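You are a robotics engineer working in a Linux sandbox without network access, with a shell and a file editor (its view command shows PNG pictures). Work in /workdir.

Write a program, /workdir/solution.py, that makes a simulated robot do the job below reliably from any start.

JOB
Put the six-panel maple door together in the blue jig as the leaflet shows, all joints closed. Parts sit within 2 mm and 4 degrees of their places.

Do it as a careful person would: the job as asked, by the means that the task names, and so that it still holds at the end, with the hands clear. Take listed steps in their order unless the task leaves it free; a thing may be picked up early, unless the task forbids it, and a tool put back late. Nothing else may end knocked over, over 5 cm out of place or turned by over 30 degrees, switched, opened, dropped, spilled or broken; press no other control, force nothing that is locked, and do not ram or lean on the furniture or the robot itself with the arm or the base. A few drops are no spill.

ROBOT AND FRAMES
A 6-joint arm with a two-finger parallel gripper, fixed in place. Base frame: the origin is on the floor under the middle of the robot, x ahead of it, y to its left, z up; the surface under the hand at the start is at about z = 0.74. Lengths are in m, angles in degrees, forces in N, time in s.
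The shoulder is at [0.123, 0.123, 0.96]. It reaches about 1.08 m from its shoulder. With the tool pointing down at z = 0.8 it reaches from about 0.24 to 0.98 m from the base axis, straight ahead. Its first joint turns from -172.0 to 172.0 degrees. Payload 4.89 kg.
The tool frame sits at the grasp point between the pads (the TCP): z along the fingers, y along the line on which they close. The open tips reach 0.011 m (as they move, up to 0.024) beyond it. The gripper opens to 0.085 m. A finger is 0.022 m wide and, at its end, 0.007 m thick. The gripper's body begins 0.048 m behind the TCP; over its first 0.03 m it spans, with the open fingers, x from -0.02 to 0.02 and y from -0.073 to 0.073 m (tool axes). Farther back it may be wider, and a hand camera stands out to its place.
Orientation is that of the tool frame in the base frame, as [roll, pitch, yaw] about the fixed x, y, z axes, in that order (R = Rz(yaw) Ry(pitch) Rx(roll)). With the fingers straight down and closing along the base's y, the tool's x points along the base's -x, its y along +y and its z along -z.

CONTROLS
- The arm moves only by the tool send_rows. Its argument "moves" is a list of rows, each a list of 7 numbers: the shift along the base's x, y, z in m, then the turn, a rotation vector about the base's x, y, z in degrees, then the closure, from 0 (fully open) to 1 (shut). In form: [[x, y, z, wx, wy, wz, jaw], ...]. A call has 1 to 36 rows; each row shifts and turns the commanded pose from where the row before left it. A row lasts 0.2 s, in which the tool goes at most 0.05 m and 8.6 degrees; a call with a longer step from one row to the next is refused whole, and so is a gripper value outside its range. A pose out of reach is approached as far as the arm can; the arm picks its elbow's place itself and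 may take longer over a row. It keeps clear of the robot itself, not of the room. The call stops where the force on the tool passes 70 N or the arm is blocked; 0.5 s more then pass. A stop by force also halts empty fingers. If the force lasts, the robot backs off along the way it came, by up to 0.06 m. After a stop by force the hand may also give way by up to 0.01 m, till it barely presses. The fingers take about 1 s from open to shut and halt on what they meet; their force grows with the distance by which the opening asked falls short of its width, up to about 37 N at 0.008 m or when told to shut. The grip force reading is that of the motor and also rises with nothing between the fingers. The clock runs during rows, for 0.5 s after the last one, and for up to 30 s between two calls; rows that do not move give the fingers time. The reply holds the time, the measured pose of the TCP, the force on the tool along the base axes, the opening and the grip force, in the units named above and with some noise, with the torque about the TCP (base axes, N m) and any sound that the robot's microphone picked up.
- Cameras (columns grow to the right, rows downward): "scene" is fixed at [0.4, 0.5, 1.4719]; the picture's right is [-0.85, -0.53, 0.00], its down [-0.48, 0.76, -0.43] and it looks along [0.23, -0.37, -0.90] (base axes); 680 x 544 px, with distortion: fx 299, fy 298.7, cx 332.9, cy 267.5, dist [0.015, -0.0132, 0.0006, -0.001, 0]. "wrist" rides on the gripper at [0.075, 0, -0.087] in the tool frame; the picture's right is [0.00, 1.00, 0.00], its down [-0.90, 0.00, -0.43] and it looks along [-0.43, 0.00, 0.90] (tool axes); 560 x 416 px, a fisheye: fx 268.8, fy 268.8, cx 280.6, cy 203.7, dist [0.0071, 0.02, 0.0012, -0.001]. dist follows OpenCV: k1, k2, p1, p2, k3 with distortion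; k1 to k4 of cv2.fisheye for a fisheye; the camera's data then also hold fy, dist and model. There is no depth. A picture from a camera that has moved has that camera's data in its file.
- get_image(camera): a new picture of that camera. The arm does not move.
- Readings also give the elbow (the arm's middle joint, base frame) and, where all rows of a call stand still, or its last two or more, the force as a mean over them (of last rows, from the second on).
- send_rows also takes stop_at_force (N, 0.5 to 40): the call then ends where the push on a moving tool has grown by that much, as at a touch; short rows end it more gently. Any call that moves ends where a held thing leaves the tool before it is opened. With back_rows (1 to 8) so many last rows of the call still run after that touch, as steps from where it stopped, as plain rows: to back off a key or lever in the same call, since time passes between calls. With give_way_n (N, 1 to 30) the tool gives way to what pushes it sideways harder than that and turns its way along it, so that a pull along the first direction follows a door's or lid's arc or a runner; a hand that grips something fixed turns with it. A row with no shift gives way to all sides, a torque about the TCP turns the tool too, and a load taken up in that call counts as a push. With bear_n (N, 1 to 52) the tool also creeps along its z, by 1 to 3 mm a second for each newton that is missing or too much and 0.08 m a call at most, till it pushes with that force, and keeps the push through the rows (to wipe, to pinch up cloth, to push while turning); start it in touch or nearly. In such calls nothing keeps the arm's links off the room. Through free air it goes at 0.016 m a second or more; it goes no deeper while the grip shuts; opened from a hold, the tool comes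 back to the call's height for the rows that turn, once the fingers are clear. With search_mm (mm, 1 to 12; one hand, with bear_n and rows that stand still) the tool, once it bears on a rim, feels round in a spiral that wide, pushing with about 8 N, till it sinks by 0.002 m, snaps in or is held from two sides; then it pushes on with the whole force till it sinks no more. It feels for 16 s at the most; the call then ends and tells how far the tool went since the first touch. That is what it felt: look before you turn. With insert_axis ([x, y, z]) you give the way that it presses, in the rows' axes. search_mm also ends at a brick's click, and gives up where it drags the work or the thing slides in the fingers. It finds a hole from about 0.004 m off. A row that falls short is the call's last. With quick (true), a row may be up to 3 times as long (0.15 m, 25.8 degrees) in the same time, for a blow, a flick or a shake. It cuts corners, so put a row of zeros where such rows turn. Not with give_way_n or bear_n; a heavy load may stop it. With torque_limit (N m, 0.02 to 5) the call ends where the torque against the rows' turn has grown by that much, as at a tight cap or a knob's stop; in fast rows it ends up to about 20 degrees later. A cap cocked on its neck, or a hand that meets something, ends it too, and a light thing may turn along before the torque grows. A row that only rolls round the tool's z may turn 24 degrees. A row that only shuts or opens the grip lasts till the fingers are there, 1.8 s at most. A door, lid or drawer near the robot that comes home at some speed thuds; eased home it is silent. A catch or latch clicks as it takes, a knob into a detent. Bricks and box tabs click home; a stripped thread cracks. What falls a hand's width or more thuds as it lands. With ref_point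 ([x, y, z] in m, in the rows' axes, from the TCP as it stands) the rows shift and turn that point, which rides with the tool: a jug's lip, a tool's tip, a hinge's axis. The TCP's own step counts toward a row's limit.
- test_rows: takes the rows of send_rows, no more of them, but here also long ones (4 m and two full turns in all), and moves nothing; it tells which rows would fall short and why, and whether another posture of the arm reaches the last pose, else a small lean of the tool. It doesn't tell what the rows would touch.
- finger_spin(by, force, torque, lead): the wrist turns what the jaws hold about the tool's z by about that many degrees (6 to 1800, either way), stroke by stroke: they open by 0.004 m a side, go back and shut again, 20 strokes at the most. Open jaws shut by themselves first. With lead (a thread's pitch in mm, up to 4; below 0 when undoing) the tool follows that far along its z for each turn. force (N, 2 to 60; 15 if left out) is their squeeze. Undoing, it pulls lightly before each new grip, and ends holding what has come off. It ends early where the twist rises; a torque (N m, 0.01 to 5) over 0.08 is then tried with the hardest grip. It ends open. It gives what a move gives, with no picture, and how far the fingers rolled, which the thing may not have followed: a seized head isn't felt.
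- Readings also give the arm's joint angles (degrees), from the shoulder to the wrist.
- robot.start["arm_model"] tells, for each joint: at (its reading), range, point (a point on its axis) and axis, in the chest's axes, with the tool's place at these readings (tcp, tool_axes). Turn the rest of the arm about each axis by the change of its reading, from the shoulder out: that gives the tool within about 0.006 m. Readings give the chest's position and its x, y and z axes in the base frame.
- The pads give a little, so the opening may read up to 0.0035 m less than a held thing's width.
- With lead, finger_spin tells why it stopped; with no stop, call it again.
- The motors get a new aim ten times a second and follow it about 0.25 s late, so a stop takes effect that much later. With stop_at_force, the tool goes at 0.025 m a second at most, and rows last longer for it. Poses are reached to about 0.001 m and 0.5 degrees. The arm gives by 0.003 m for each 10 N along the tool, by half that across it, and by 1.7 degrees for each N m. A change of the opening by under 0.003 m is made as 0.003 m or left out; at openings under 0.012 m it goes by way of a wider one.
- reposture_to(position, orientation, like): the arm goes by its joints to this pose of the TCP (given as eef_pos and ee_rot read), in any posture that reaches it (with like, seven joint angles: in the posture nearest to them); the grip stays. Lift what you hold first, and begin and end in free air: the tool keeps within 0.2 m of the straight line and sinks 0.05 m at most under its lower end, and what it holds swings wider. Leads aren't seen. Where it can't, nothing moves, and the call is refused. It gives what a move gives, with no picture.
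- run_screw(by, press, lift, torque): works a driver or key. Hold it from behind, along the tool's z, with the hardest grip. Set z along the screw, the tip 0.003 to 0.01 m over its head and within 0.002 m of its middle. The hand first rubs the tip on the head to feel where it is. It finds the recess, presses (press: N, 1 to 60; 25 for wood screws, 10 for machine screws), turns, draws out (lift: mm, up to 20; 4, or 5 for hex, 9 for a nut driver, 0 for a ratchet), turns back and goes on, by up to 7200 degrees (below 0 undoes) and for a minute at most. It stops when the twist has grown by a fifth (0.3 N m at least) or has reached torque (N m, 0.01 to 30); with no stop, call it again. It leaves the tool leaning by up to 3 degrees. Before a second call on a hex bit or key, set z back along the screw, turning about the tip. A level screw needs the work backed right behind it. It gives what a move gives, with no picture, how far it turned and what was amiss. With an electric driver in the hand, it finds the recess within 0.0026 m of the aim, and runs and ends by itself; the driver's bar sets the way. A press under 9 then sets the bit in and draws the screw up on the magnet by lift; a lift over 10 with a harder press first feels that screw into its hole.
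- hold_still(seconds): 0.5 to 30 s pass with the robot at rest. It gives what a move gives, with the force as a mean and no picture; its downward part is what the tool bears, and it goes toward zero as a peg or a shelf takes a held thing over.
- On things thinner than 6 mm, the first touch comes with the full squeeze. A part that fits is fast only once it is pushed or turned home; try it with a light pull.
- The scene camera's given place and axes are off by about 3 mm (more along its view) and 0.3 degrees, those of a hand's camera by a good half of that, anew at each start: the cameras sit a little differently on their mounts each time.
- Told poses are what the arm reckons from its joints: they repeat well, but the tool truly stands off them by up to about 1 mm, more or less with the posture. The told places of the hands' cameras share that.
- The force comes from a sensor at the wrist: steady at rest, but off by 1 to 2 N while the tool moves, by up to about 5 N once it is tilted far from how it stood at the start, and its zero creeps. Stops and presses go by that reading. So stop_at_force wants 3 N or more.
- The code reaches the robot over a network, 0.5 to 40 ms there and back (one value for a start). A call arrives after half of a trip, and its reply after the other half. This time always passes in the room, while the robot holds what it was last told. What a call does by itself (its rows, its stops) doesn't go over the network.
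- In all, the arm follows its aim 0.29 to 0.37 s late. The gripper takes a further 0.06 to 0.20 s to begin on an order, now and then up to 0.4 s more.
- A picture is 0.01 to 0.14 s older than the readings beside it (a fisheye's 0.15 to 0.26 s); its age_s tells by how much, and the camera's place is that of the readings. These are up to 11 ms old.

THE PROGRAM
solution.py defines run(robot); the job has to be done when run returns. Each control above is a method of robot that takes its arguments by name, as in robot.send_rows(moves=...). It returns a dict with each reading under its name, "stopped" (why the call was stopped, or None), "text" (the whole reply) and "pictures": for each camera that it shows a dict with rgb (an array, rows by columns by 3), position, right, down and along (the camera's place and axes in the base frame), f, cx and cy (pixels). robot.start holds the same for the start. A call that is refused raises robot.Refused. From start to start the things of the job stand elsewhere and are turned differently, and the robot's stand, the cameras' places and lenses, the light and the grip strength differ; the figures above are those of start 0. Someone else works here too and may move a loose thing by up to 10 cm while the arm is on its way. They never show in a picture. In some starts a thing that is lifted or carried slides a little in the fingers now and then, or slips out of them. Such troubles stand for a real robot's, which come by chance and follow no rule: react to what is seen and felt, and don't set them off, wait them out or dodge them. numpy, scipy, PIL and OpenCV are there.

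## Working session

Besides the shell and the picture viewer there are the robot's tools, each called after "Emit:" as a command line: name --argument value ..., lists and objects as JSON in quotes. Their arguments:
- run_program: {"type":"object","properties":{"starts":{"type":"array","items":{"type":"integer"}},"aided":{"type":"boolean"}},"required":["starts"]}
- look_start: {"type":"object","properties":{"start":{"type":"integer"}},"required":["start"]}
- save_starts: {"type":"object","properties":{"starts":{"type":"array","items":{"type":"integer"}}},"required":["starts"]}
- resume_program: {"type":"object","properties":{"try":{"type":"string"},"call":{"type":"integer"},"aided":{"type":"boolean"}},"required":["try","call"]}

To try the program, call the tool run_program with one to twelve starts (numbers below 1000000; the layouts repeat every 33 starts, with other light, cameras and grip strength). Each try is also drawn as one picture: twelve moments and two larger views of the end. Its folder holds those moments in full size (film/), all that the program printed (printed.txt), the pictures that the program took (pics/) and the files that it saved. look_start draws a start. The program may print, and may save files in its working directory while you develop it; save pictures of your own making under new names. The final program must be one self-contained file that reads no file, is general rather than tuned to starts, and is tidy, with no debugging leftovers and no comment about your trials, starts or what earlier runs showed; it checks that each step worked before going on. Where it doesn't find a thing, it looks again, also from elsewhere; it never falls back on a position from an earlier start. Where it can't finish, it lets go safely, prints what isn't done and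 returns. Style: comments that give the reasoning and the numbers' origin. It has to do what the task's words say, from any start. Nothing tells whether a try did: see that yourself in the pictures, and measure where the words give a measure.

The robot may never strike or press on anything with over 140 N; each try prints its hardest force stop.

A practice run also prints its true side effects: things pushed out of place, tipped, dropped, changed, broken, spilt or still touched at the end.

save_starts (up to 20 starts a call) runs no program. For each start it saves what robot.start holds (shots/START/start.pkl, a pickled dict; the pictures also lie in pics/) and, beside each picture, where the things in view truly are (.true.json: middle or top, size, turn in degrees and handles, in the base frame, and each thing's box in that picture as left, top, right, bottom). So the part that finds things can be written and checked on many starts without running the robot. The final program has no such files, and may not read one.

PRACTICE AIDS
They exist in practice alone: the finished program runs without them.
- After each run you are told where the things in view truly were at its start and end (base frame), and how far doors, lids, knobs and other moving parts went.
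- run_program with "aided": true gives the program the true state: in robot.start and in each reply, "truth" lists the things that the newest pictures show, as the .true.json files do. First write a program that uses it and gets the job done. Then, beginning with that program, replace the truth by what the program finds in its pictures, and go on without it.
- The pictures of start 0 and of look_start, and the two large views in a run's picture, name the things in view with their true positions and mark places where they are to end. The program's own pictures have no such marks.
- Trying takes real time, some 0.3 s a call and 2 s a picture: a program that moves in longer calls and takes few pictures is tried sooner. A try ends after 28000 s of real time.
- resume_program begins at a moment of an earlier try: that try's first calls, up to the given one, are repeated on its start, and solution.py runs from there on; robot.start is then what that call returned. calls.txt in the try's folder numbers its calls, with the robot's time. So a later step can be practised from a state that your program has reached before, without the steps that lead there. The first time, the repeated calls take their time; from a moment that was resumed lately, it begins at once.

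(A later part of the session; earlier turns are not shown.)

View /workdir/view/a.png

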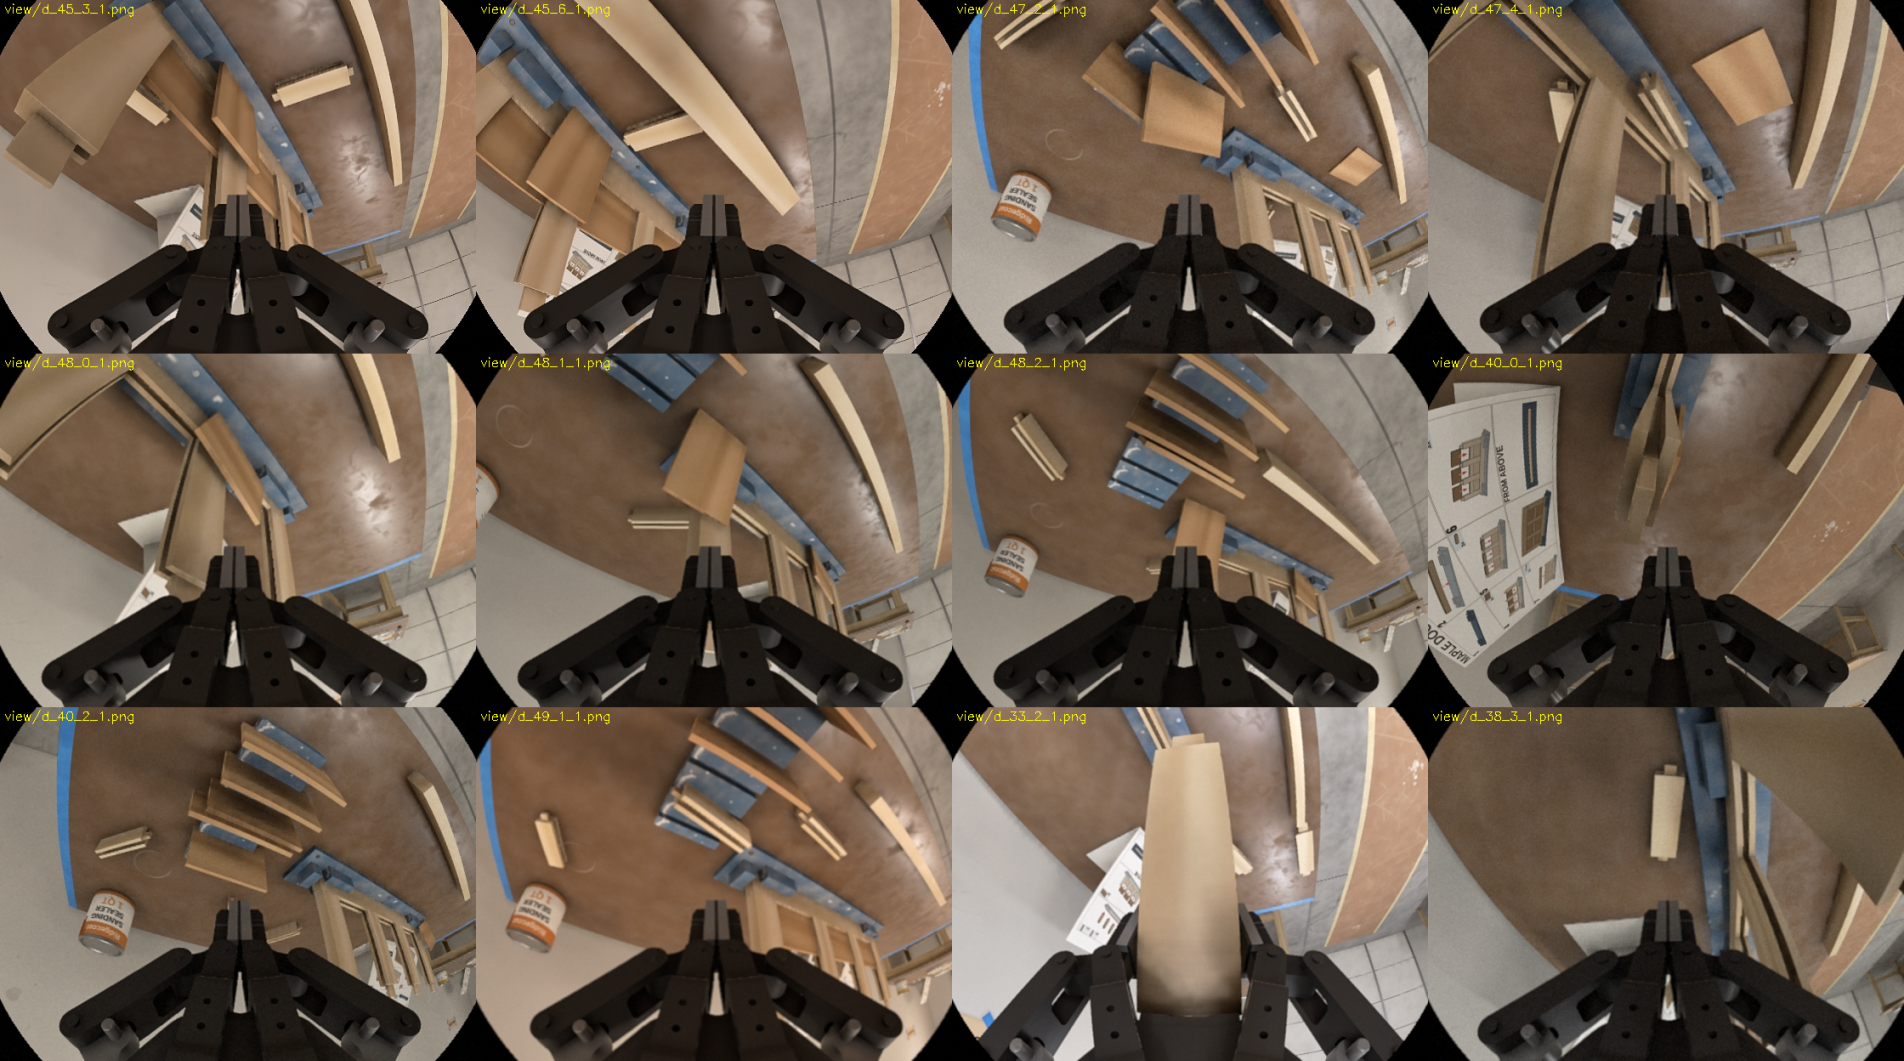

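```bash
cd /workdir && wc -l src/*.py && cat src/a_geom.py src/b_shape.py src/c_view.py src/d_fit.py
```

```text
  108 src/a_geom.py
  124 src/b_shape.py
   59 src/c_view.py
  174 src/d_fit.py
  135 src/e_arm.py
  153 src/f_cell.py
  261 src/g_find.py
  179 src/h_plan.py
  307 src/i_job.py
 1500 total
import itertools

import cv2
import numpy as np
from scipy.ndimage import maximum_filter
from scipy.spatial.transform import Rotation

MM = 0.001
DEG = np.pi / 180
X, Y, Z = np.eye(3)


# ---------------------------------------------------------------- poses (4 x 4 matrices)

def pose(rot=None, at=(0, 0, 0)):
    T = np.eye(4)
    if rot is not None:
        T[:3, :3] = rot
    T[:3, 3] = at
    return T


def shift(x=0.0, y=0.0, z=0.0):
    return pose(None, (x, y, z))


def lifted(T, height):
    return shift(0, 0, height) @ T


def turn(axis, degrees):
    return pose(Rotation.from_rotvec(np.asarray(axis) * degrees * DEG).as_matrix())


def motion(v):
    """The pose for six numbers: a shift (m) and a rotation vector (rad)."""
    return pose(Rotation.from_rotvec(v[3:]).as_matrix(), v[:3])


def numbers(T):
    """The inverse of motion()."""
    return np.r_[T[:3, 3], Rotation.from_matrix(T[:3, :3]).as_rotvec()]


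def inv(T):
    return pose(T[:3, :3].T, -T[:3, :3].T @ T[:3, 3])


def apply(T, points):
    return np.asarray(points) @ T[:3, :3].T + T[:3, 3]


def unit(v):
    return v / np.maximum(np.linalg.norm(v, axis=-1, keepdims=True), 1e-12)


def heading(v):
    return np.arctan2(v[1], v[0]) / DEG


def spread(x, y, z, rx, ry, rz):
    """Six standard deviations, given in mm and degrees."""
    return np.array([x * MM, y * MM, z * MM, rx * DEG, ry * DEG, rz * DEG])


def span(half, step):
    n = int(round(half / step))
    return np.arange(-n, n + 1) * step


def between(A, B, share):
    """The pose a share of the way from A to B: a straight shift and an even turn."""
    step = Rotation.from_matrix(B[:3, :3] @ A[:3, :3].T).as_rotvec()
    return pose(Rotation.from_rotvec(step * share).as_matrix() @ A[:3, :3],
                A[:3, 3] + share * (B[:3, 3] - A[:3, 3]))


def apart(A, B):
    """The distance (m) and the angle (degrees) between two poses."""
    v = numbers(inv(A) @ B)
    return np.linalg.norm(v[:3]), np.linalg.norm(v[3:]) / DEG


def pointing_down(yaw, tilt=0.0):
    """The hand with its camera toward `yaw`; `tilt` swings the fingers toward the camera's side."""
    return turn(Z, yaw) @ turn(Y, -tilt) @ turn(X, 180)


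def blocks(boxes, T):
    """Boxes ((low, high) on each axis) standing at T, as rows of centre, half sizes and axes."""
    boxes = np.asarray(boxes, float).reshape(-1, 3, 2)
    return np.c_[apply(T, boxes.mean(2)), np.ptp(boxes, axis=2) / 2, np.tile(T[:3, :3].T.ravel(), (len(boxes), 1))]


def clearance(a, b, enough=0.05):
    """The least gap between two sets of blocks, by their separating axes; below zero if they cut."""
    reach = np.linalg.norm(a[:, 3:6], axis=1)[:, None] + enough
    local = np.einsum("bij,abj->abi", b[:, 6:].reshape(-1, 3, 3), a[:, None, :3] - b[:, :3])
    i, j = np.nonzero(np.linalg.norm(np.maximum(np.abs(local) - b[:, 3:6], 0), axis=2) < reach)
    if not len(i):
        return enough
    a, b = a[i], b[j]
    A, B = a[:, 6:].reshape(-1, 3, 3), b[:, 6:].reshape(-1, 3, 3)
    axes = np.concatenate([A, B, unit(np.cross(A[:, :, None], B[:, None]).reshape(-1, 9, 3) + 1e-9)], 1)
    gap = (np.abs(axes @ (a[:, :3] - b[:, :3])[..., None])
           - np.abs(axes @ A.transpose(0, 2, 1)) @ a[:, 3:6, None]
           - np.abs(axes @ B.transpose(0, 2, 1)) @ b[:, 3:6, None])
    return min(enough, gap.max(1).min())


# ---------------------------------------------------------------- shapes

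class Shape:
    """A solid made of boxes (x0, x1, y0, y1, z0, z1, in mm) with points along its outer edges.

    Each point has the direction of its edge and the normals of the two faces that meet there.
    """

    def __init__(self, name, boxes, colour, hull=None, step=4.0):
        self.name, self.kind, self.colour = name, name.split()[-1], colour
        boxes = np.sort(np.array(boxes, float).reshape(-1, 3, 2), axis=2)
        self.boxes = boxes * MM
        self.half = np.abs(self.boxes).max(axis=(0, 2))
        # Fewer boxes round it, to keep clear of.
        self.hull = np.sort(np.reshape(hull, (-1, 3, 2)), axis=2) * MM if hull else np.c_[-self.half, self.half][None]
        cuts = [np.unique(boxes[:, a]) for a in range(3)]
        full = np.zeros([len(c) + 1 for c in cuts], bool)       # cells, with an empty border
        for box in boxes:
            full[tuple(slice(*(np.searchsorted(cuts[a], box[a]) + 1)) for a in range(3))] = True
        self.edges = []
        for a in range(3):
            b, c = (a + 1) % 3, (a + 2) % 3
            cells = full.transpose(a, b, c)
            for j, k in itertools.product(range(len(cuts[b])), range(len(cuts[c]))):
                four = cells[:, j:j + 2, k:k + 2].reshape(-1, 4)
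                corner = np.where(four.sum(1) == 1, four.argmax(1), -1)
                for which, run in itertools.groupby(range(len(corner)), corner.__getitem__):
                    if which >= 0:
                        run = list(run)
                        ends = np.zeros((2, 3))
                        ends[:, a] = cuts[a][run[0] - 1], cuts[a][run[-1]]
                        ends[:, b], ends[:, c] = cuts[b][j], cuts[c][k]
                        self.edges.append((ends, np.eye(3)[b] * (1 - 2 * (which // 2)),
                                           np.eye(3)[c] * (1 - 2 * (which % 2))))
        rows = []
        for index, (ends, n1, n2) in enumerate(self.edges):
            length = np.linalg.norm(ends[1] - ends[0])
            if length < 1:
                continue
            # Short edges get more than their share: they alone fix a long part lengthwise.
            count = int(max(2, min(length / 2.0, 6), length / step))
            margin = min(1.5, length / 3) / length
            for t in np.linspace(margin, 1 - margin, count):
                rows.append(np.r_[(ends[0] + t * (ends[1] - ends[0])) * MM,
                                  (ends[1] - ends[0]) / length, n1, n2, index])
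        rows = np.array(rows)
        self.points, self.along, self.n1, self.n2 = (rows[:, i:i + 3] for i in (0, 3, 6, 9))
        self.edge = rows[:, 12].astype(int)

    def hides(self, T, eye, points):
        """Which of the points (base frame) this solid, standing at T, hides from the eye."""
        back = inv(T)
        start = apply(back, eye)
        ray = apply(back, points) - start
        ray = np.where(np.abs(ray) < 1e-9, 1e-9, ray)
        t = (self.boxes[None] - start[None, None, :, None]) / ray[:, None, :, None]
        enter, leave = t.min(3).max(2), t.max(3).min(2)
        limit = 1 - 0.3 * MM / np.linalg.norm(ray, axis=1, keepdims=True)
        return ((enter < leave) & (enter < limit) & (leave > 0)).any(1)


def both(*boxes, axis):
    """The boxes and their mirror images along an axis."""
    sign = np.ones(6)
    sign[2 * axis:2 * axis + 2] = -1
    return [np.array(b) * s for b in boxes for s in (np.ones(6), sign)]


# Weights on red, green and blue that make a material stand out from the brown bench and its
# grey highlights.
WOOD = np.array([0.6, 0.7, -0.85], np.float32)
BLUE = np.array([-0.55, 0.25, 0.85], np.float32)

# The parts' sizes, fitted to close pictures from many sides. Every part has its thickness along y.
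# Grooves are 6.4 wide and 10 deep, tenons and panels 5.8 thick, so a joint has 0.3 mm of play a side.
STILE = Shape("stile", both((-240, 240, 3.2, 9.5, -22.5, 22.5), axis=1)
              + both((230.3, 240, -3.2, 3.2, -22.5, 22.5), (85.3, 204.7, -3.2, 3.2, -22.5, 12.5), axis=0)
              + [(-59.7, 59.7, -3.2, 3.2, -22.5, 12.5), (-240, 240, -3.2, 3.2, -22.5, -2.5)], WOOD)
RAIL_BOXES = (both((-22.5, 22.5, 3.2, 9.5, -80, 80), axis=1)
              + both((-12.4, 12.4, -2.9, 2.9, 80, 104), axis=2) + [(-12.5, 12.5, -3.2, 3.2, -80, 80)])
RAIL_HULL = [(-22.5, 22.5, -9.5, 9.5, -80, 80), (-12.4, 12.4, -2.9, 2.9, -104, 104)]
MIDDLE_RAIL = Shape("middle rail", RAIL_BOXES, WOOD, RAIL_HULL)
END_RAIL = Shape("end rail", RAIL_BOXES + [(-22.5, -12.5, -3.2, 3.2, -80, 80)], WOOD, RAIL_HULL)    # groove at +x
MUNTIN = Shape("muntin", both((-49.6, 49.6, 3.2, 9.5, -15, 15), axis=1)
               + [(-49.6, 49.6, -3.2, 3.2, -5.7, 5.7), (-59.3, 59.3, -2.9, 2.9, -5.7, 5.7)], WOOD)
PANEL = Shape("panel", [(-59.3, 59.3, -2.85, 2.85, -41.7, 41.7)], WOOD)
# The jig's origin is on the bench under its middle: a plate, two pairs of cheeks and two end stops.
# The figures are those of its bevelled edges as they show in pictures.
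JIG_BOXES = ([(-274.7, 274.7, -44.5, 44.5, 0, 11.1)]
             + both(*both((155.3, 224.8, 10.1, 28.7, 11.1, 37.4), axis=1), (240.9, 261.8, -19.7, 19.7, 11.1, 37.4), axis=0))
JIG = Shape("jig", JIG_BOXES, BLUE, JIG_BOXES)


def finger_tip(width):
    """How far the finger tips reach past the TCP: they swing on links 57 mm long."""
    return 0.024 - 0.057 * (1 - np.sqrt(1 - (max(width / 2 - 0.006, 0) / 0.057) ** 2))


def hand_boxes(width):
    """The gripper in the tool frame at an opening, measured in pictures of it."""
    w, tip = max(width, 0.0) / 2 / MM, finger_tip(width) / MM
    boxes = (both((-11, 11, w, w + 7.5, tip - 38, tip), (-8, 8, w, w + 14, tip - 45, tip - 7),
                 (-19.5, 19.5, min(w, 12), w + 30, tip - 60, tip - 38), axis=1)
            + [(-19.5, 19.5, -64 - w / 4, 64 + w / 4, -105, min(tip - 60, -48)),     # knuckles
               (-38, 38, -38, 38, -200, -105),                                        # body
               (-55, -35, -26, 26, -120, -81),                                        # box on its back
               (35, 70, -6, 6, -130, -98), (64, 99, -13, 13, -119, -86)])             # camera
    return np.reshape(boxes, (-1, 3, 2)) * MM


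def hand_outline(width):
    """Sets of points (tool frame) whose hulls cover the gripper in the wrist camera's picture."""
    w, tip = max(width, 0.0) / 2 / MM, finger_tip(width) / MM
    pad = [(11, w, tip), (11, w + 8, tip), (11, w, tip - 38), (8, w + 15, tip - 8), (8, w + 24, tip - 40)]
    inner = [(19.5, w + 2, tip - 43), (19.5, w + 10, tip - 35), (19.5, w + 20, tip - 40), (19.5, 6, -85), (19.5, 24, -85)]
    outer = [(10, w + 10, tip - 45), (10, w + 28, tip - 27), (10, w + 38, tip - 35), (10, 62 + w / 3, -78), (10, 30, -90)]
    palm = [(18, 0, -53), (18, 25, -53), (18, 45, -62), (30, 45, -90), (30, 0, -90)]
    sets = []
    for corners, side in itertools.product((pad, inner, outer, palm), (-1, 1)):
        points = np.vstack([np.array(corners) * [x, side, 1] for x in (-1, 1)]) * MM
        sets.append(np.vstack([(points[:, None] * t + points * (1 - t)).reshape(-1, 3) for t in (0.25, 0.5)]))
    return sets


# ---------------------------------------------------------------- pictures

class View:
    """One picture with its camera. `told` is the camera's pose as the robot gives it."""

    def __init__(self, picture):
        self.rgb = np.asarray(picture["rgb"], np.float32)
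        u, _, vt = np.linalg.svd(np.stack([picture[k] for k in ("right", "down", "along")], 1))
        self.told = pose(u @ vt, picture["position"])
        self.T = self.told
        self.f = np.array([picture["f"], picture.get("fy", picture["f"])])
        self.centre = np.array([picture["cx"], picture["cy"]])
        self.dist = np.asarray(picture["dist"], float)
        self.fisheye = picture["model"] == "fisheye"
        self.smooth = cv2.GaussianBlur(self.rgb, (0, 0), 0.6)
        self.valid = np.ones(self.rgb.shape[:2], np.uint8)
        self.valid[:3] = self.valid[-3:] = self.valid[:, :3] = self.valid[:, -3:] = 0
        if self.fisheye:
            v, u = np.indices(self.valid.shape)
            # The lens's image circle ends about 1.07 focal lengths from the centre.
            self.valid[np.hypot(u - self.centre[0], v - self.centre[1]) > 1.04 * self.f[0]] = 0

    @property
    def eye(self):
        return self.T[:3, 3]

    def middle(self, height):
        """Where the middle of the picture's unhidden part meets a height."""
        ray = (self.T @ turn(X, 12))[:3, 2]
        return (self.eye + ray * (height - self.eye[2]) / min(ray[2], -0.5))[:2]

    def project(self, points):
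        c = (points - self.eye) @ self.T[:3, :3]
        k = self.dist
        if self.fisheye:
            r = np.maximum(np.hypot(c[..., 0], c[..., 1]), 1e-9)
            t = np.minimum(np.arctan2(r, c[..., 2]), 1.5)
            t2 = t * t
            bent = t * (1 + t2 * (k[0] + t2 * (k[1] + t2 * (k[2] + t2 * k[3]))))
            return c[..., :2] * (bent / r)[..., None] * self.f + self.centre
        x, y = (np.clip(c[..., i] / np.maximum(c[..., 2], 1e-3), -1.7, 1.7) for i in (0, 1))
        r2 = x * x + y * y
        q = 1 + r2 * (k[0] + r2 * (k[1] + r2 * k[4]))
        return np.stack([x * q + 2 * k[2] * x * y + k[3] * (r2 + 2 * x * x),
                         y * q + 2 * k[3] * x * y + k[2] * (r2 + 2 * y * y)], -1) * self.f + self.centre

    def shows(self, uv):
        return sample(self.valid, uv, cv2.INTER_NEAREST) > 0


def sample(image, uv, mode=cv2.INTER_LINEAR):
    """The image's values at pixel places of any array shape; zero outside."""
    flat = np.asarray(uv, np.float32).reshape(-1, 2)
    padded = np.zeros((len(flat) // 1000 * 1000 + 1000, 2), np.float32)   # remap limits a side's length
    padded[:len(flat)] = flat
    out = cv2.remap(image, padded.reshape(-1, 1000, 2), None, mode)
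    return out.reshape((-1,) + image.shape[2:])[:len(flat)].reshape(uv.shape[:-1] + image.shape[2:])


# ---------------------------------------------------------------- fitting shapes to pictures

class Outline:
    """The edge points of a shape that a view should show, and where."""

    def __init__(self, view, shape, T, others=(), sides=False, within=9.0):
        R = T[:3, :3]
        points = apply(T, shape.points)
        to_eye = unit(view.eye - points)
        n1, n2 = shape.n1 @ R.T, shape.n2 @ R.T
        c1, c2 = (n1 * to_eye).sum(1), (n2 * to_eye).sum(1)
        # The light comes from above: an upward face is brighter than whatever lies past its edge.
        lit1, lit2 = (n1[:, 2] > 0.75) & (c1 > 0.2), (n2[:, 2] > 0.75) & (c2 > 0.2)
        lit = lit1 | lit2
        outward = np.where((lit1 | (~lit & (c1 > c2)))[:, None], n2, n1)
        keep = lit.copy()
        if sides:       # an upright face shows its edge only against the background
            keep |= (np.maximum(c1, c2) > 0.02) & (np.minimum(c1, c2) < 0.02)
        uv = view.project(points)
        keep &= view.shows(uv) & (np.linalg.norm(view.eye - points, axis=1) < within)
        for solid, where in [(shape, T), *others]:
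            if keep.any():
                keep[keep] = ~solid.hides(where, view.eye, points[keep])
        self.view, self.colour = view, shape.colour
        self.points, self.uv, self.lit = shape.points[keep], uv[keep], lit[keep] & (not sides)
        self.direction = np.abs(shape.along[keep]).argmax(1)
        self.share = np.bincount(shape.edge[keep])[shape.edge[keep]] ** -0.7      # short edges count, too
        self.tangent = unit(view.project(points[keep] + 1e-4 * shape.along[keep] @ R.T) - self.uv)
        self.normal = self.tangent[:, ::-1] * [-1, 1]
        side = ((view.project(points[keep] + 1e-4 * outward[keep]) - self.uv) * self.normal).sum(1)
        self.normal *= np.where(side < 0, -1, 1)[:, None]

    def contrast(self, step):
        """How much like this outline's edges a colour step from inside to outside is."""
        lit = self.lit.reshape((-1,) + (1,) * (step.ndim - 2))
        # Against white paper only the hue tells.
        signed = np.maximum(step @ (self.colour + 0.12), (step[..., 0] - step[..., 2]) * self.colour[0])
        return np.where(lit, signed, 0.8 * np.linalg.norm(step, axis=-1))

    def measure(self, reach):
        """Looks for each edge up to `reach` pixels to either side. Sets `found` and `offset`."""
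        s = span(reach + 1, 0.25)
        grid = (self.uv[:, None, None] + s[:, None, None] * self.normal[:, None, None]
                + np.array([-1.0, 0, 1.0])[:, None] * self.tangent[:, None, None])
        profile = sample(self.view.smooth, grid, cv2.INTER_CUBIC).mean(2)
        slope, s = self.contrast(profile[:, :-4] - profile[:, 4:]), s[2:-2]
        peak = (slope[:, 2:-2] >= slope[:, 1:-3]) & (slope[:, 2:-2] > slope[:, 3:-1])
        k = np.argmax(np.where(peak, slope[:, 2:-2], 0) * np.exp(-0.5 * (s[2:-2] / reach) ** 2), 1) + 2
        rows = np.arange(len(k))
        a, b, c = slope[rows, k - 2], slope[rows, k], slope[rows, k + 2]
        self.found = peak[rows, k - 2] & (b > 3.0)
        self.weight = np.clip(b / 12, 0.1, 1) * self.found
        self.offset = s[k] + np.clip(0.25 * (a - c) / np.minimum(a - 2 * b + c, -1e-6), -0.5, 0.5)
        self.offset -= 0.2 * self.lit       # blur makes a bright face look that much larger

    def misfit(self, T):
        """Pixels from each measured edge to where the shape at T has it."""
        return ((self.view.project(apply(T, self.points)) - self.uv) * self.normal).sum(1) - self.offset


class Fit:
    """A shape's pose, refined on its edges in some views.

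    `prior` holds the six standard deviations of the first guess, in the shape's own axes.
    `support` is the share of expected edges that were seen in place, for the worse edge direction;
    `sigma` is what is left of the prior.
    """

    def __init__(self, views, shape, T, prior, others=(), sides=False, reach=3.0, within=9.0, frame=None):
        v, frame = np.zeros(6), T if frame is None else frame
        rest = inv(frame) @ T
        for r in (reach, min(reach, 2.0), 1.25):
            lines = [Outline(view, shape, frame @ motion(v) @ rest, others, sides, within) for view in views]
            lines = [line for line in lines if len(line.uv)]
            if not lines:
                self.T, self.support, self.count, self.score, self.evidence, self.sigma = T, 0.0, 0, 0.0, 0.0, prior
                return
            for line in lines:
                line.measure(r)
            weight = np.concatenate([line.weight for line in lines])

            def misfit(v):
                return np.concatenate([line.misfit(frame @ motion(v) @ rest) for line in lines])
            v, covariance = least_squares(misfit, weight, v, prior, r)
        self.T, self.sigma = frame @ motion(v) @ rest, np.sqrt(np.diag(covariance))
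        good = (weight > 0) & (np.abs(misfit(v)) < 0.9)
        direction = np.concatenate([line.direction for line in lines])
        shares = [good[direction == a].mean() for a in range(3) if (direction == a).sum() >= 5]
        self.support, self.count = min(shares, default=0.0), int(good.sum())
        share = np.concatenate([line.share for line in lines])
        self.score = np.average(weight * np.exp(-(misfit(v) / 0.8) ** 2), weights=share)
        self.evidence = (self.score - 0.35) * share.sum()


def least_squares(misfit, weight, v, prior, reach):
    """Gauss-Newton steps that give little weight to edges far off. Returns v and its covariance."""
    r = misfit(v)
    J = np.stack([(misfit(v + 1e-5 * e) - r) / 1e-5 for e in np.eye(len(v))], 1)
    for scale in (0.7, 0.5, 0.35, 0.3, 0.3):
        # Half a pixel for each point: neighbours' errors aren't independent.
        w = weight / (1 + (r / (scale * reach)) ** 2) ** 2 / 0.5 ** 2
        H = J.T @ (J * w[:, None]) + np.diag(prior ** -2.0)
        step = -np.linalg.solve(H, J.T @ (w * r) + v / prior ** 2)
        v, r = v + step, r + J @ step
    return v, np.linalg.inv(H)


def best_shifts(view, shape, T, ranges, count, others=(), sides=False, frame=None):
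    """Tries a grid of motions of the shape ({which of the six: values}); returns the best few poses."""
    line = Outline(view, shape, T, others, sides)
    if len(line.uv) < 8:
        return [T]
    grid = np.zeros((int(np.prod([len(r) for r in ranges.values()])), 6))
    grid[:, list(ranges)] = list(itertools.product(*ranges.values()))
    frame, scores = T if frame is None else frame, []
    points = apply(inv(frame) @ T, line.points)
    for part in np.array_split(grid, len(grid) * len(line.uv) // 200000 + 1):
        moved = np.einsum("mij,nj->nmi", Rotation.from_rotvec(part[:, 3:]).as_matrix(), points) + part[:, :3]
        uv = view.project(apply(frame, moved))
        out = 1.5 * line.normal[:, None]
        contrast = line.contrast(sample(view.smooth, uv - out) - sample(view.smooth, uv + out))
        scores.append(line.share @ (np.tanh(contrast / 30) * view.shows(uv)))
    scores = np.concatenate(scores).reshape([len(r) for r in ranges.values()])
    peaks = np.flatnonzero(scores == maximum_filter(scores, 3))
    return [frame @ motion(grid[i]) @ inv(frame) @ T for i in peaks[np.argsort(-scores.flat[peaks])[:count]]]


def best_shift(view, shape, T, ranges, others=(), sides=False, frame=None):
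    return best_shifts(view, shape, T, ranges, 1, others, sides, frame)[0]


def find_rectangles(view, height, length, width, colour, near, radius, least):
    """Level rectangles of a material at a height, within `radius` of `near`: (score, pose), best first.

    The picture is laid flat onto that height. A place scores by the least of the colour steps over
    the rectangle's sides, so a piece of something longer or wider doesn't count.
    """
    cell = min(2.0 * MM, width / 4)
    axis = span(np.hypot(radius + length / 2, width / 2) + 0.01, cell)
    gx, gy = np.meshgrid(axis, axis)
    points = np.stack([gx + near[0], gy + near[1], np.full_like(gx, height)], -1)
    uv = view.project(points)
    seen = (view.shows(uv) & (unit(view.eye - points)[..., 2] > 0.45)).astype(np.float32)
    flat = np.dstack([sample(view.smooth @ colour, uv) * seen, seen])
    # In the turned picture half the length is a whole number of cells, and so is half the width.
    a, b = 2 * int(np.clip(round(length / 0.01), 8, 32)), int(round(width / 2 / cell))
    step = np.array([length / 2 / a, width / 2 / b])
    inner = (radius / step).astype(int)
    middle = inner + [a + 2, b + 2]
    hits = []
    for angle in np.linspace(0, 180, int(length / cell * 0.6) + 1, endpoint=False):
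        M = turn(Z, angle)[:2, :2] * step / cell
        level = cv2.warpAffine(flat, np.c_[M, len(axis) // 2 - M @ middle], tuple(2 * middle + 1),
                               flags=cv2.WARP_INVERSE_MAP | cv2.INTER_LINEAR)
        steps = []
        for box, sides in (((int(a * 0.8) | 1, 1), [(x * a // 2, y * b, 0, 2 * y) for x in (-1, 1) for y in (-1, 1)]),
                           ((1, int(b * 1.4) | 1), [(x * a, 0, 2 * x, 0) for x in (-1, 1)])):
            mean = cv2.blur(level, box)
            mean = np.where(mean[..., 1] > 0.5, mean[..., 0] / np.maximum(mean[..., 1], 0.5), np.float32("nan"))
            for x, y, dx, dy in sides:
                inside, outside = (mean[b + 2 + y + k * dy:, a + 2 + x + k * dx:][:2 * inner[1] + 1, :2 * inner[0] + 1]
                                   for k in (-1, 1))
                steps.append(inside - outside)
        score = np.fmax(np.min(steps, 0) + 0.05 * sum(steps), 0)
        for j, i in zip(*np.nonzero((score > least) & (score == cv2.dilate(score, np.ones((5, 9)))))):
            at = (np.array([i, j]) - inner) * step
            hits.append((float(score[j, i]), shift(near[0], near[1], height) @ turn(Z, angle) @ shift(*at)))
    found = []
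    for score, T in sorted(hits, key=lambda hit: -hit[0]):
        if all(np.linalg.norm(T[:3, 3] - other[:3, 3]) > max(width, 0.015) for _, other in found):
            found.append((score, T))
    return found
```

```bash
cd /workdir && cat src/e_arm.py src/f_cell.py
```

```text
# ---------------------------------------------------------------- the arm

OPEN = 0.0853
# The wrist camera in the tool frame, as the robot's description gives it.
CAMERA = pose(np.array([[0, 1, 0], [-0.9028, 0, -0.43], [-0.43, 0, 0.9028]]).T, (0.075, 0, -0.087))


class Trouble(Exception):
    """A step did not work; the text says why."""


class Arm:
    """The robot's moves and readings, with a model of its joints to plan them."""

    def __init__(self, robot):
        self.robot = robot
        start, model = robot.start, robot.start["arm_model"]
        chest = shift(*start["chest position"])
        self.joints = [i for i, axis in enumerate(model["axis"]) if any(axis)]
        self.axes = unit(np.array(model["axis"])[self.joints])
        self.points = apply(chest, np.array(model["point"])[self.joints])
        self.home = np.array(model["at"])[self.joints] * DEG
        self.limits = np.array(model["range"])[self.joints] * DEG
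        self.home_tool = chest @ pose(Rotation.from_matrix(np.array(model["tool_axes"]).T).as_matrix(), model["tcp"])
        self.cross = np.cross(np.eye(3), self.axes[:, None])
        self.jaw = 0.0
        self.read(start)
        self.aim = self.T           # the pose that the rows so far add up to

    def read(self, reply):
        self.T = pose(Rotation.from_euler("xyz", reply["ee_rot"], degrees=True).as_matrix(), reply["eef_pos"])
        self.q = np.array(reply["joint angles"])[self.joints] * DEG
        self.force = np.array(reply.get("mean force") or reply["ft_force"])
        self.torque = np.array(reply["torque"])
        self.width, self.stopped, self.reply = reply["gripper_width"], reply["stopped"], reply

    def chain(self, q):
        """The tool's pose, and each joint's point and axis, at the joint angles q."""
        angle = (q - self.home)[:, None, None]
        turns = np.eye(3) + np.sin(angle) * self.cross + (1 - np.cos(angle)) * self.cross @ self.cross
        R, t, points, axes = np.eye(3), np.zeros(3), [], []
        for step, point, axis in zip(turns, self.points, self.axes):
            points.append(R @ point + t)
            axes.append(R @ axis)
            R = R @ step
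            t = points[-1] - R @ point
        return pose(R, t) @ self.home_tool, np.array(points), np.array(axes)

    def solve(self, T, q=None):
        """Joint angles for a tool pose in the arm's present kind of posture, or None. `q` is a first guess."""
        if q is None:
            q = self.home.copy()
            q[0] += (heading(T[:3, 3] - self.points[0]) - heading(self.home_tool[:3, 3] - self.points[0])) * DEG
            x = self.chain(q)[0][:3, :3].T @ T[:3, :3]
            q[5] += np.arctan2(x[1, 0] - x[0, 1], x[0, 0] + x[1, 1])
        for _ in range(25):
            tool, points, axes = self.chain(q)
            error = np.r_[T[:3, 3] - tool[:3, 3], Rotation.from_matrix(T[:3, :3] @ tool[:3, :3].T).as_rotvec()]
            if np.abs(error).max() < 2e-5:
                q[5] = (q[5] + np.pi) % (2 * np.pi) - np.pi
                # Stay off the stops, off the straight elbow and off the wrist's dead point.
                inside = (np.abs(q - self.limits.mean(1)) < np.ptp(self.limits, axis=1) / 2 - 4 * DEG).all()
                return q if inside and q[2] > 14 * DEG and np.sin(q[4]) > 0.25 else None
            J = np.c_[np.cross(axes, tool[:3, 3] - points), axes].T
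            step = np.linalg.solve(J.T @ J + 1e-5 * np.eye(6), J.T @ error)
            q = q + step * min(1, 0.4 / np.abs(step).max())
            q[2] = max(q[2], 5 * DEG)
        return None

    def links(self, q):
        """Blocks round the forearm and the wrist's three housings, which are 80 mm thick."""
        tool, points, axes = self.chain(q)
        wrist = tool[:3, 3] - 0.242 * tool[:3, 2]       # where the last two axes meet
        rows = []
        for a, b, across, past in ((points[2], points[3], axes[3], 0.045), (points[3], points[4], axes[4], 0.05),
                                   (points[4], wrist, axes[3], 0.055), (wrist, wrist + 0.03 * tool[:3, 2], axes[4], 0.05)):
            along = unit(b - a)
            across = unit(np.cross(along, across))
            rows.append(np.r_[(a + b) / 2, np.linalg.norm(b - a) / 2 + past, 0.044, 0.044,
                              along, across, np.cross(along, across)])
        return np.array(rows)

    def send(self, poses, still=0, **options):
        """One row to each pose, then rows at rest. False if the robot stopped the move."""
        rows = []
        for T in [*poses, *[poses[-1] if poses else self.aim] * still]:
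            twist = Rotation.from_matrix(T[:3, :3] @ self.aim[:3, :3].T).as_rotvec(degrees=True)
            rows.append([float(v) for v in (*(T[:3, 3] - self.aim[:3, 3]), *twist, self.jaw)])
            self.aim = T
        for first in range(0, len(rows), 36):
            self.read(self.robot.send_rows(moves=rows[first:first + 36], **options))
            if self.stopped:
                self.aim = self.T
                return False
        return True

    def steps(self, start, goal, step):
        """Poses along the straight way, at most `step` apart (turns: as if on a lever of 0.15 m)."""
        way, angle = apart(start, goal)
        count = int(max(way / step, angle / min(6.0, step * 400)) + 0.999) or 1
        return [between(start, goal, (i + 1) / count) for i in range(count)]

    def line(self, goal, step=0.03, **options):
        return self.send(self.steps(self.aim, goal, step), **options)

    def settle(self):
        """In free air, takes out what the robot's running sum of the rows has drifted from ours."""
        way, angle = apart(self.T, self.aim)
        # Poses are reached on a grid of about 1 mm and half a degree; less than that is no drift.
        if way > 0.95 * MM or angle > 0.5:
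            goal, self.aim = self.aim, self.T
            self.line(goal, still=2)

    def swing(self, a, b, point=None):
        """Joint angles row by row from one posture to another, easing in and out.

        With a `point` in the tool frame, that point goes straight; rows that the arm can't take are None.
        """
        rough = [self.chain(a + (b - a) * s)[0] for s in np.linspace(0, 1, 5)]
        way, angle = np.max([apart(A, B) for A, B in zip(rough, rough[1:])], 0) * 4
        # The easing's peak speed is 1.5 times the mean; a row may go 50 mm and 8.6 degrees.
        count = int(1.5 * max(way / 0.044, angle / 8.0)) + 1
        for s in np.arange(1, count + 1) / count:
            s = s * s * (3 - 2 * s)
            q = a + (b - a) * s
            if point is not None:
                T = self.chain(q)[0]
                q = self.solve(shift(*apply((1 - s) * rough[0] + s * rough[-1] - T, point)) @ T, q)
            yield q

    def grip(self, opening):
        self.jaw = float(np.clip(1 - opening / OPEN, 0, 1))
        self.send([], still=1)


# ---------------------------------------------------------------- the arm among the things on the bench

class Part:
    def __init__(self, shape, T):
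        self.shape, self.T = shape, T
        self.fitted = False                         # it is in its place in the door
        self.known = shape.kind in ("muntin", "panel")      # it is clear which faces are grooved
        self.grooved = [None, None]                 # what its two narrow faces have shown

    def blocks(self, T=None):
        return blocks(self.shape.hull, self.T if T is None else T)


class Cell:
    """What is known of the bench, and the looks and free moves that rest on it."""

    def __init__(self, robot):
        self.arm = Arm(robot)
        self.bench = 0.74           # the task's figure, refined on the jig
        self.mount = np.eye(4)      # the wrist camera's true pose in its told one
        self.jig = None
        self.parts, self.keep_off = [], []
        self.held, self.hold = None, None       # the part in the fingers, and its pose in the tool frame

    def look(self):
        """A wrist picture with the gripper masked out. The arm must have come to rest."""
        view = View(self.arm.robot.get_image(camera="wrist")["pictures"]["wrist"])
        view.T, view.tool = view.told @ self.mount, view.told @ inv(CAMERA)
        hand = np.zeros(view.valid.shape, np.uint8)
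        for points in hand_outline(self.arm.width):
            cv2.fillConvexPoly(hand, cv2.convexHull(view.project(apply(view.tool, points)).astype(np.int32)), 1)
        view.valid[cv2.dilate(hand, np.ones((9, 9))) > 0] = 0
        if self.held:
            self.held.T = view.tool @ self.hold
        return view

    def others(self, part):
        """Shapes and poses of what may hide a part."""
        return [(p.shape, p.T) for p in [*self.parts, self.jig] if p and p is not part]

    def slab(self):
        """A block for the bench, larger than the arm's reach."""
        return blocks([(0.3, 1.5), (-1.0, 1.2), (0, self.bench)], np.eye(4))

    def obstacles(self, *without):
        """Blocks round everything but the load: first the bench, then what stands on it."""
        return np.vstack([self.slab(), *self.keep_off, *[p.blocks() for p in [*self.parts, self.jig]
                                                         if p and p is not self.held and p not in without]])

    def body(self, q, T=None, width=None, load=True):
        """Blocks of the arm and the hand, and of what it holds."""
        T = self.arm.chain(q)[0] if T is None else T
        rows = [self.arm.links(q), blocks(hand_boxes(self.arm.width if width is None else width), T)]
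        return np.vstack(rows + [self.held.blocks(T @ self.hold)] if load and self.held else rows)

    def room(self, T, width=None, things=None, load=True):
        """The gap that arm, hand and load would have at a tool pose; far below zero if out of reach."""
        q = self.arm.solve(T)
        return -1.0 if q is None else clearance(self.body(q, T, width, load), self.obstacles() if things is None else things)

    def raised(self, T, up, back):
        """Joint angles for a pose moved up and toward the arm's foot, farther back if out of reach."""
        inward = unit((self.arm.points[0] - T[:3, 3]) * [1, 1, 0])
        for more in np.arange(0, 0.2, 0.02):
            q = self.arm.solve(shift(*(up * Z + (back + more) * inward)) @ T)
            if q is not None:
                return q
        return None

    def route(self, goal):
        """Rows of joint angles to a pose that keep clear of everything, or None."""
        arm, things = self.arm, self.obstacles()
        first, last = self.raised(arm.T, 0, 0), arm.solve(goal)
        if first is None or last is None:
            return None
        ends = [(T, clearance(self.body(q), things) - 2 * MM) for T, q in ((arm.T, first), (goal, last))]

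        # A load goes the straight way; an even turn of the joints would swing it out over the door.
        point = self.hold[:3, 3] if self.held else None

        def free(a, b):
            for q in arm.swing(a, b, point):
                if q is None:
                    return False
                T = arm.chain(q)[0]
                # 25 mm on the way covers the arm's lag; near the ends, what the ends themselves have.
                need = min(0.025, *(gap + 0.15 * apart(T, end)[0] for end, gap in ends))
                if clearance(self.body(q, T), things, 0.03) < need:
                    return False
            return True
        if free(first, last):
            return list(arm.swing(first, last, point))
        detours = [(0, 0), (0.05, 0), (0.1, 0), (0.05, 0.1), (0.17, 0), (0.12, 0.12), (0, 0.1), (0.25, 0.05), (0.2, 0.22)]
        vias = [[q for q in (self.raised(T, *d) for d in detours) if q is not None and free(end, q)]
                for T, end in ((arm.T, first), (goal, last))]
        for i, j in sorted(itertools.product(*(range(len(v)) for v in vias)), key=sum):
            if free(vias[0][i], vias[1][j]):
                stations = first, vias[0][i], vias[1][j], last
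                return [q for a, b in zip(stations, stations[1:]) for q in arm.swing(a, b, point)]
        return None

    def withdraw(self):
        """Backs the hand straight out of a tight spot, upward or against its fingers, whichever is roomier."""
        arm, things, options = self.arm, self.obstacles(), []
        for back in (Z, -arm.T[:3, 2], unit(Z - arm.T[:3, 2])):
            poses, gaps = [], []
            for way in np.r_[0.005, 0.012, np.arange(0.022, 0.2, 0.014)]:
                T = shift(*back * way) @ arm.aim
                gap = self.room(T, things=things)
                if gap == -1 or (way > 0.05 and gaps[-1] > 0.022):
                    break
                poses.append(T)
                gaps.append(gap)
            if poses:
                options.append((min(*gaps, 3 * MM) + min(gaps[-1], 0.022) / 10, poses))
        if options:
            arm.send(max(options, key=lambda option: option[0])[1], still=1)

    def travel(self, goal):
        """Takes the tool through free air to a pose and lets it come to rest."""
        rows = self.route(goal)
        if rows is None:
            self.withdraw()
            rows = self.route(goal)
        if rows is None:
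            raise Trouble("no free way for the arm")
        if not self.arm.send([self.arm.chain(q)[0] for q in rows], still=2):
            raise Trouble(f"the arm was stopped: {self.arm.stopped}")
        self.arm.settle()

    def calibrate(self, views):
        """Fits the jig's pose and the camera's mount together: only the true mount suits all the views."""
        v, start = np.zeros(12), self.jig.T
        # The task gives the mount to about 2 mm and 0.2 degrees; the jig is flat on the bench.
        prior = np.r_[spread(2, 2, 2, 0.25, 0.25, 0.25), spread(5, 5, 1, 0.05, 0.05, 1)]

        def set_up(v):
            self.mount, self.jig.T = motion(v[:6]), start @ motion(v[6:])
            for view in views:
                view.T = view.told @ self.mount
        for reach in (6, 4, 2.5, 1.5, 1.25):
            lines = [Outline(view, JIG, self.jig.T, self.others(self.jig), within=0.33) for view in views]
            for line in lines:
                line.measure(reach)

            def misfit(v):
                set_up(v)
                return np.concatenate([line.misfit(self.jig.T) for line in lines])
            v, _ = least_squares(misfit, np.concatenate([line.weight for line in lines]), v, prior, reach)
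            set_up(v)
        self.bench = self.jig.T[2, 3]
```

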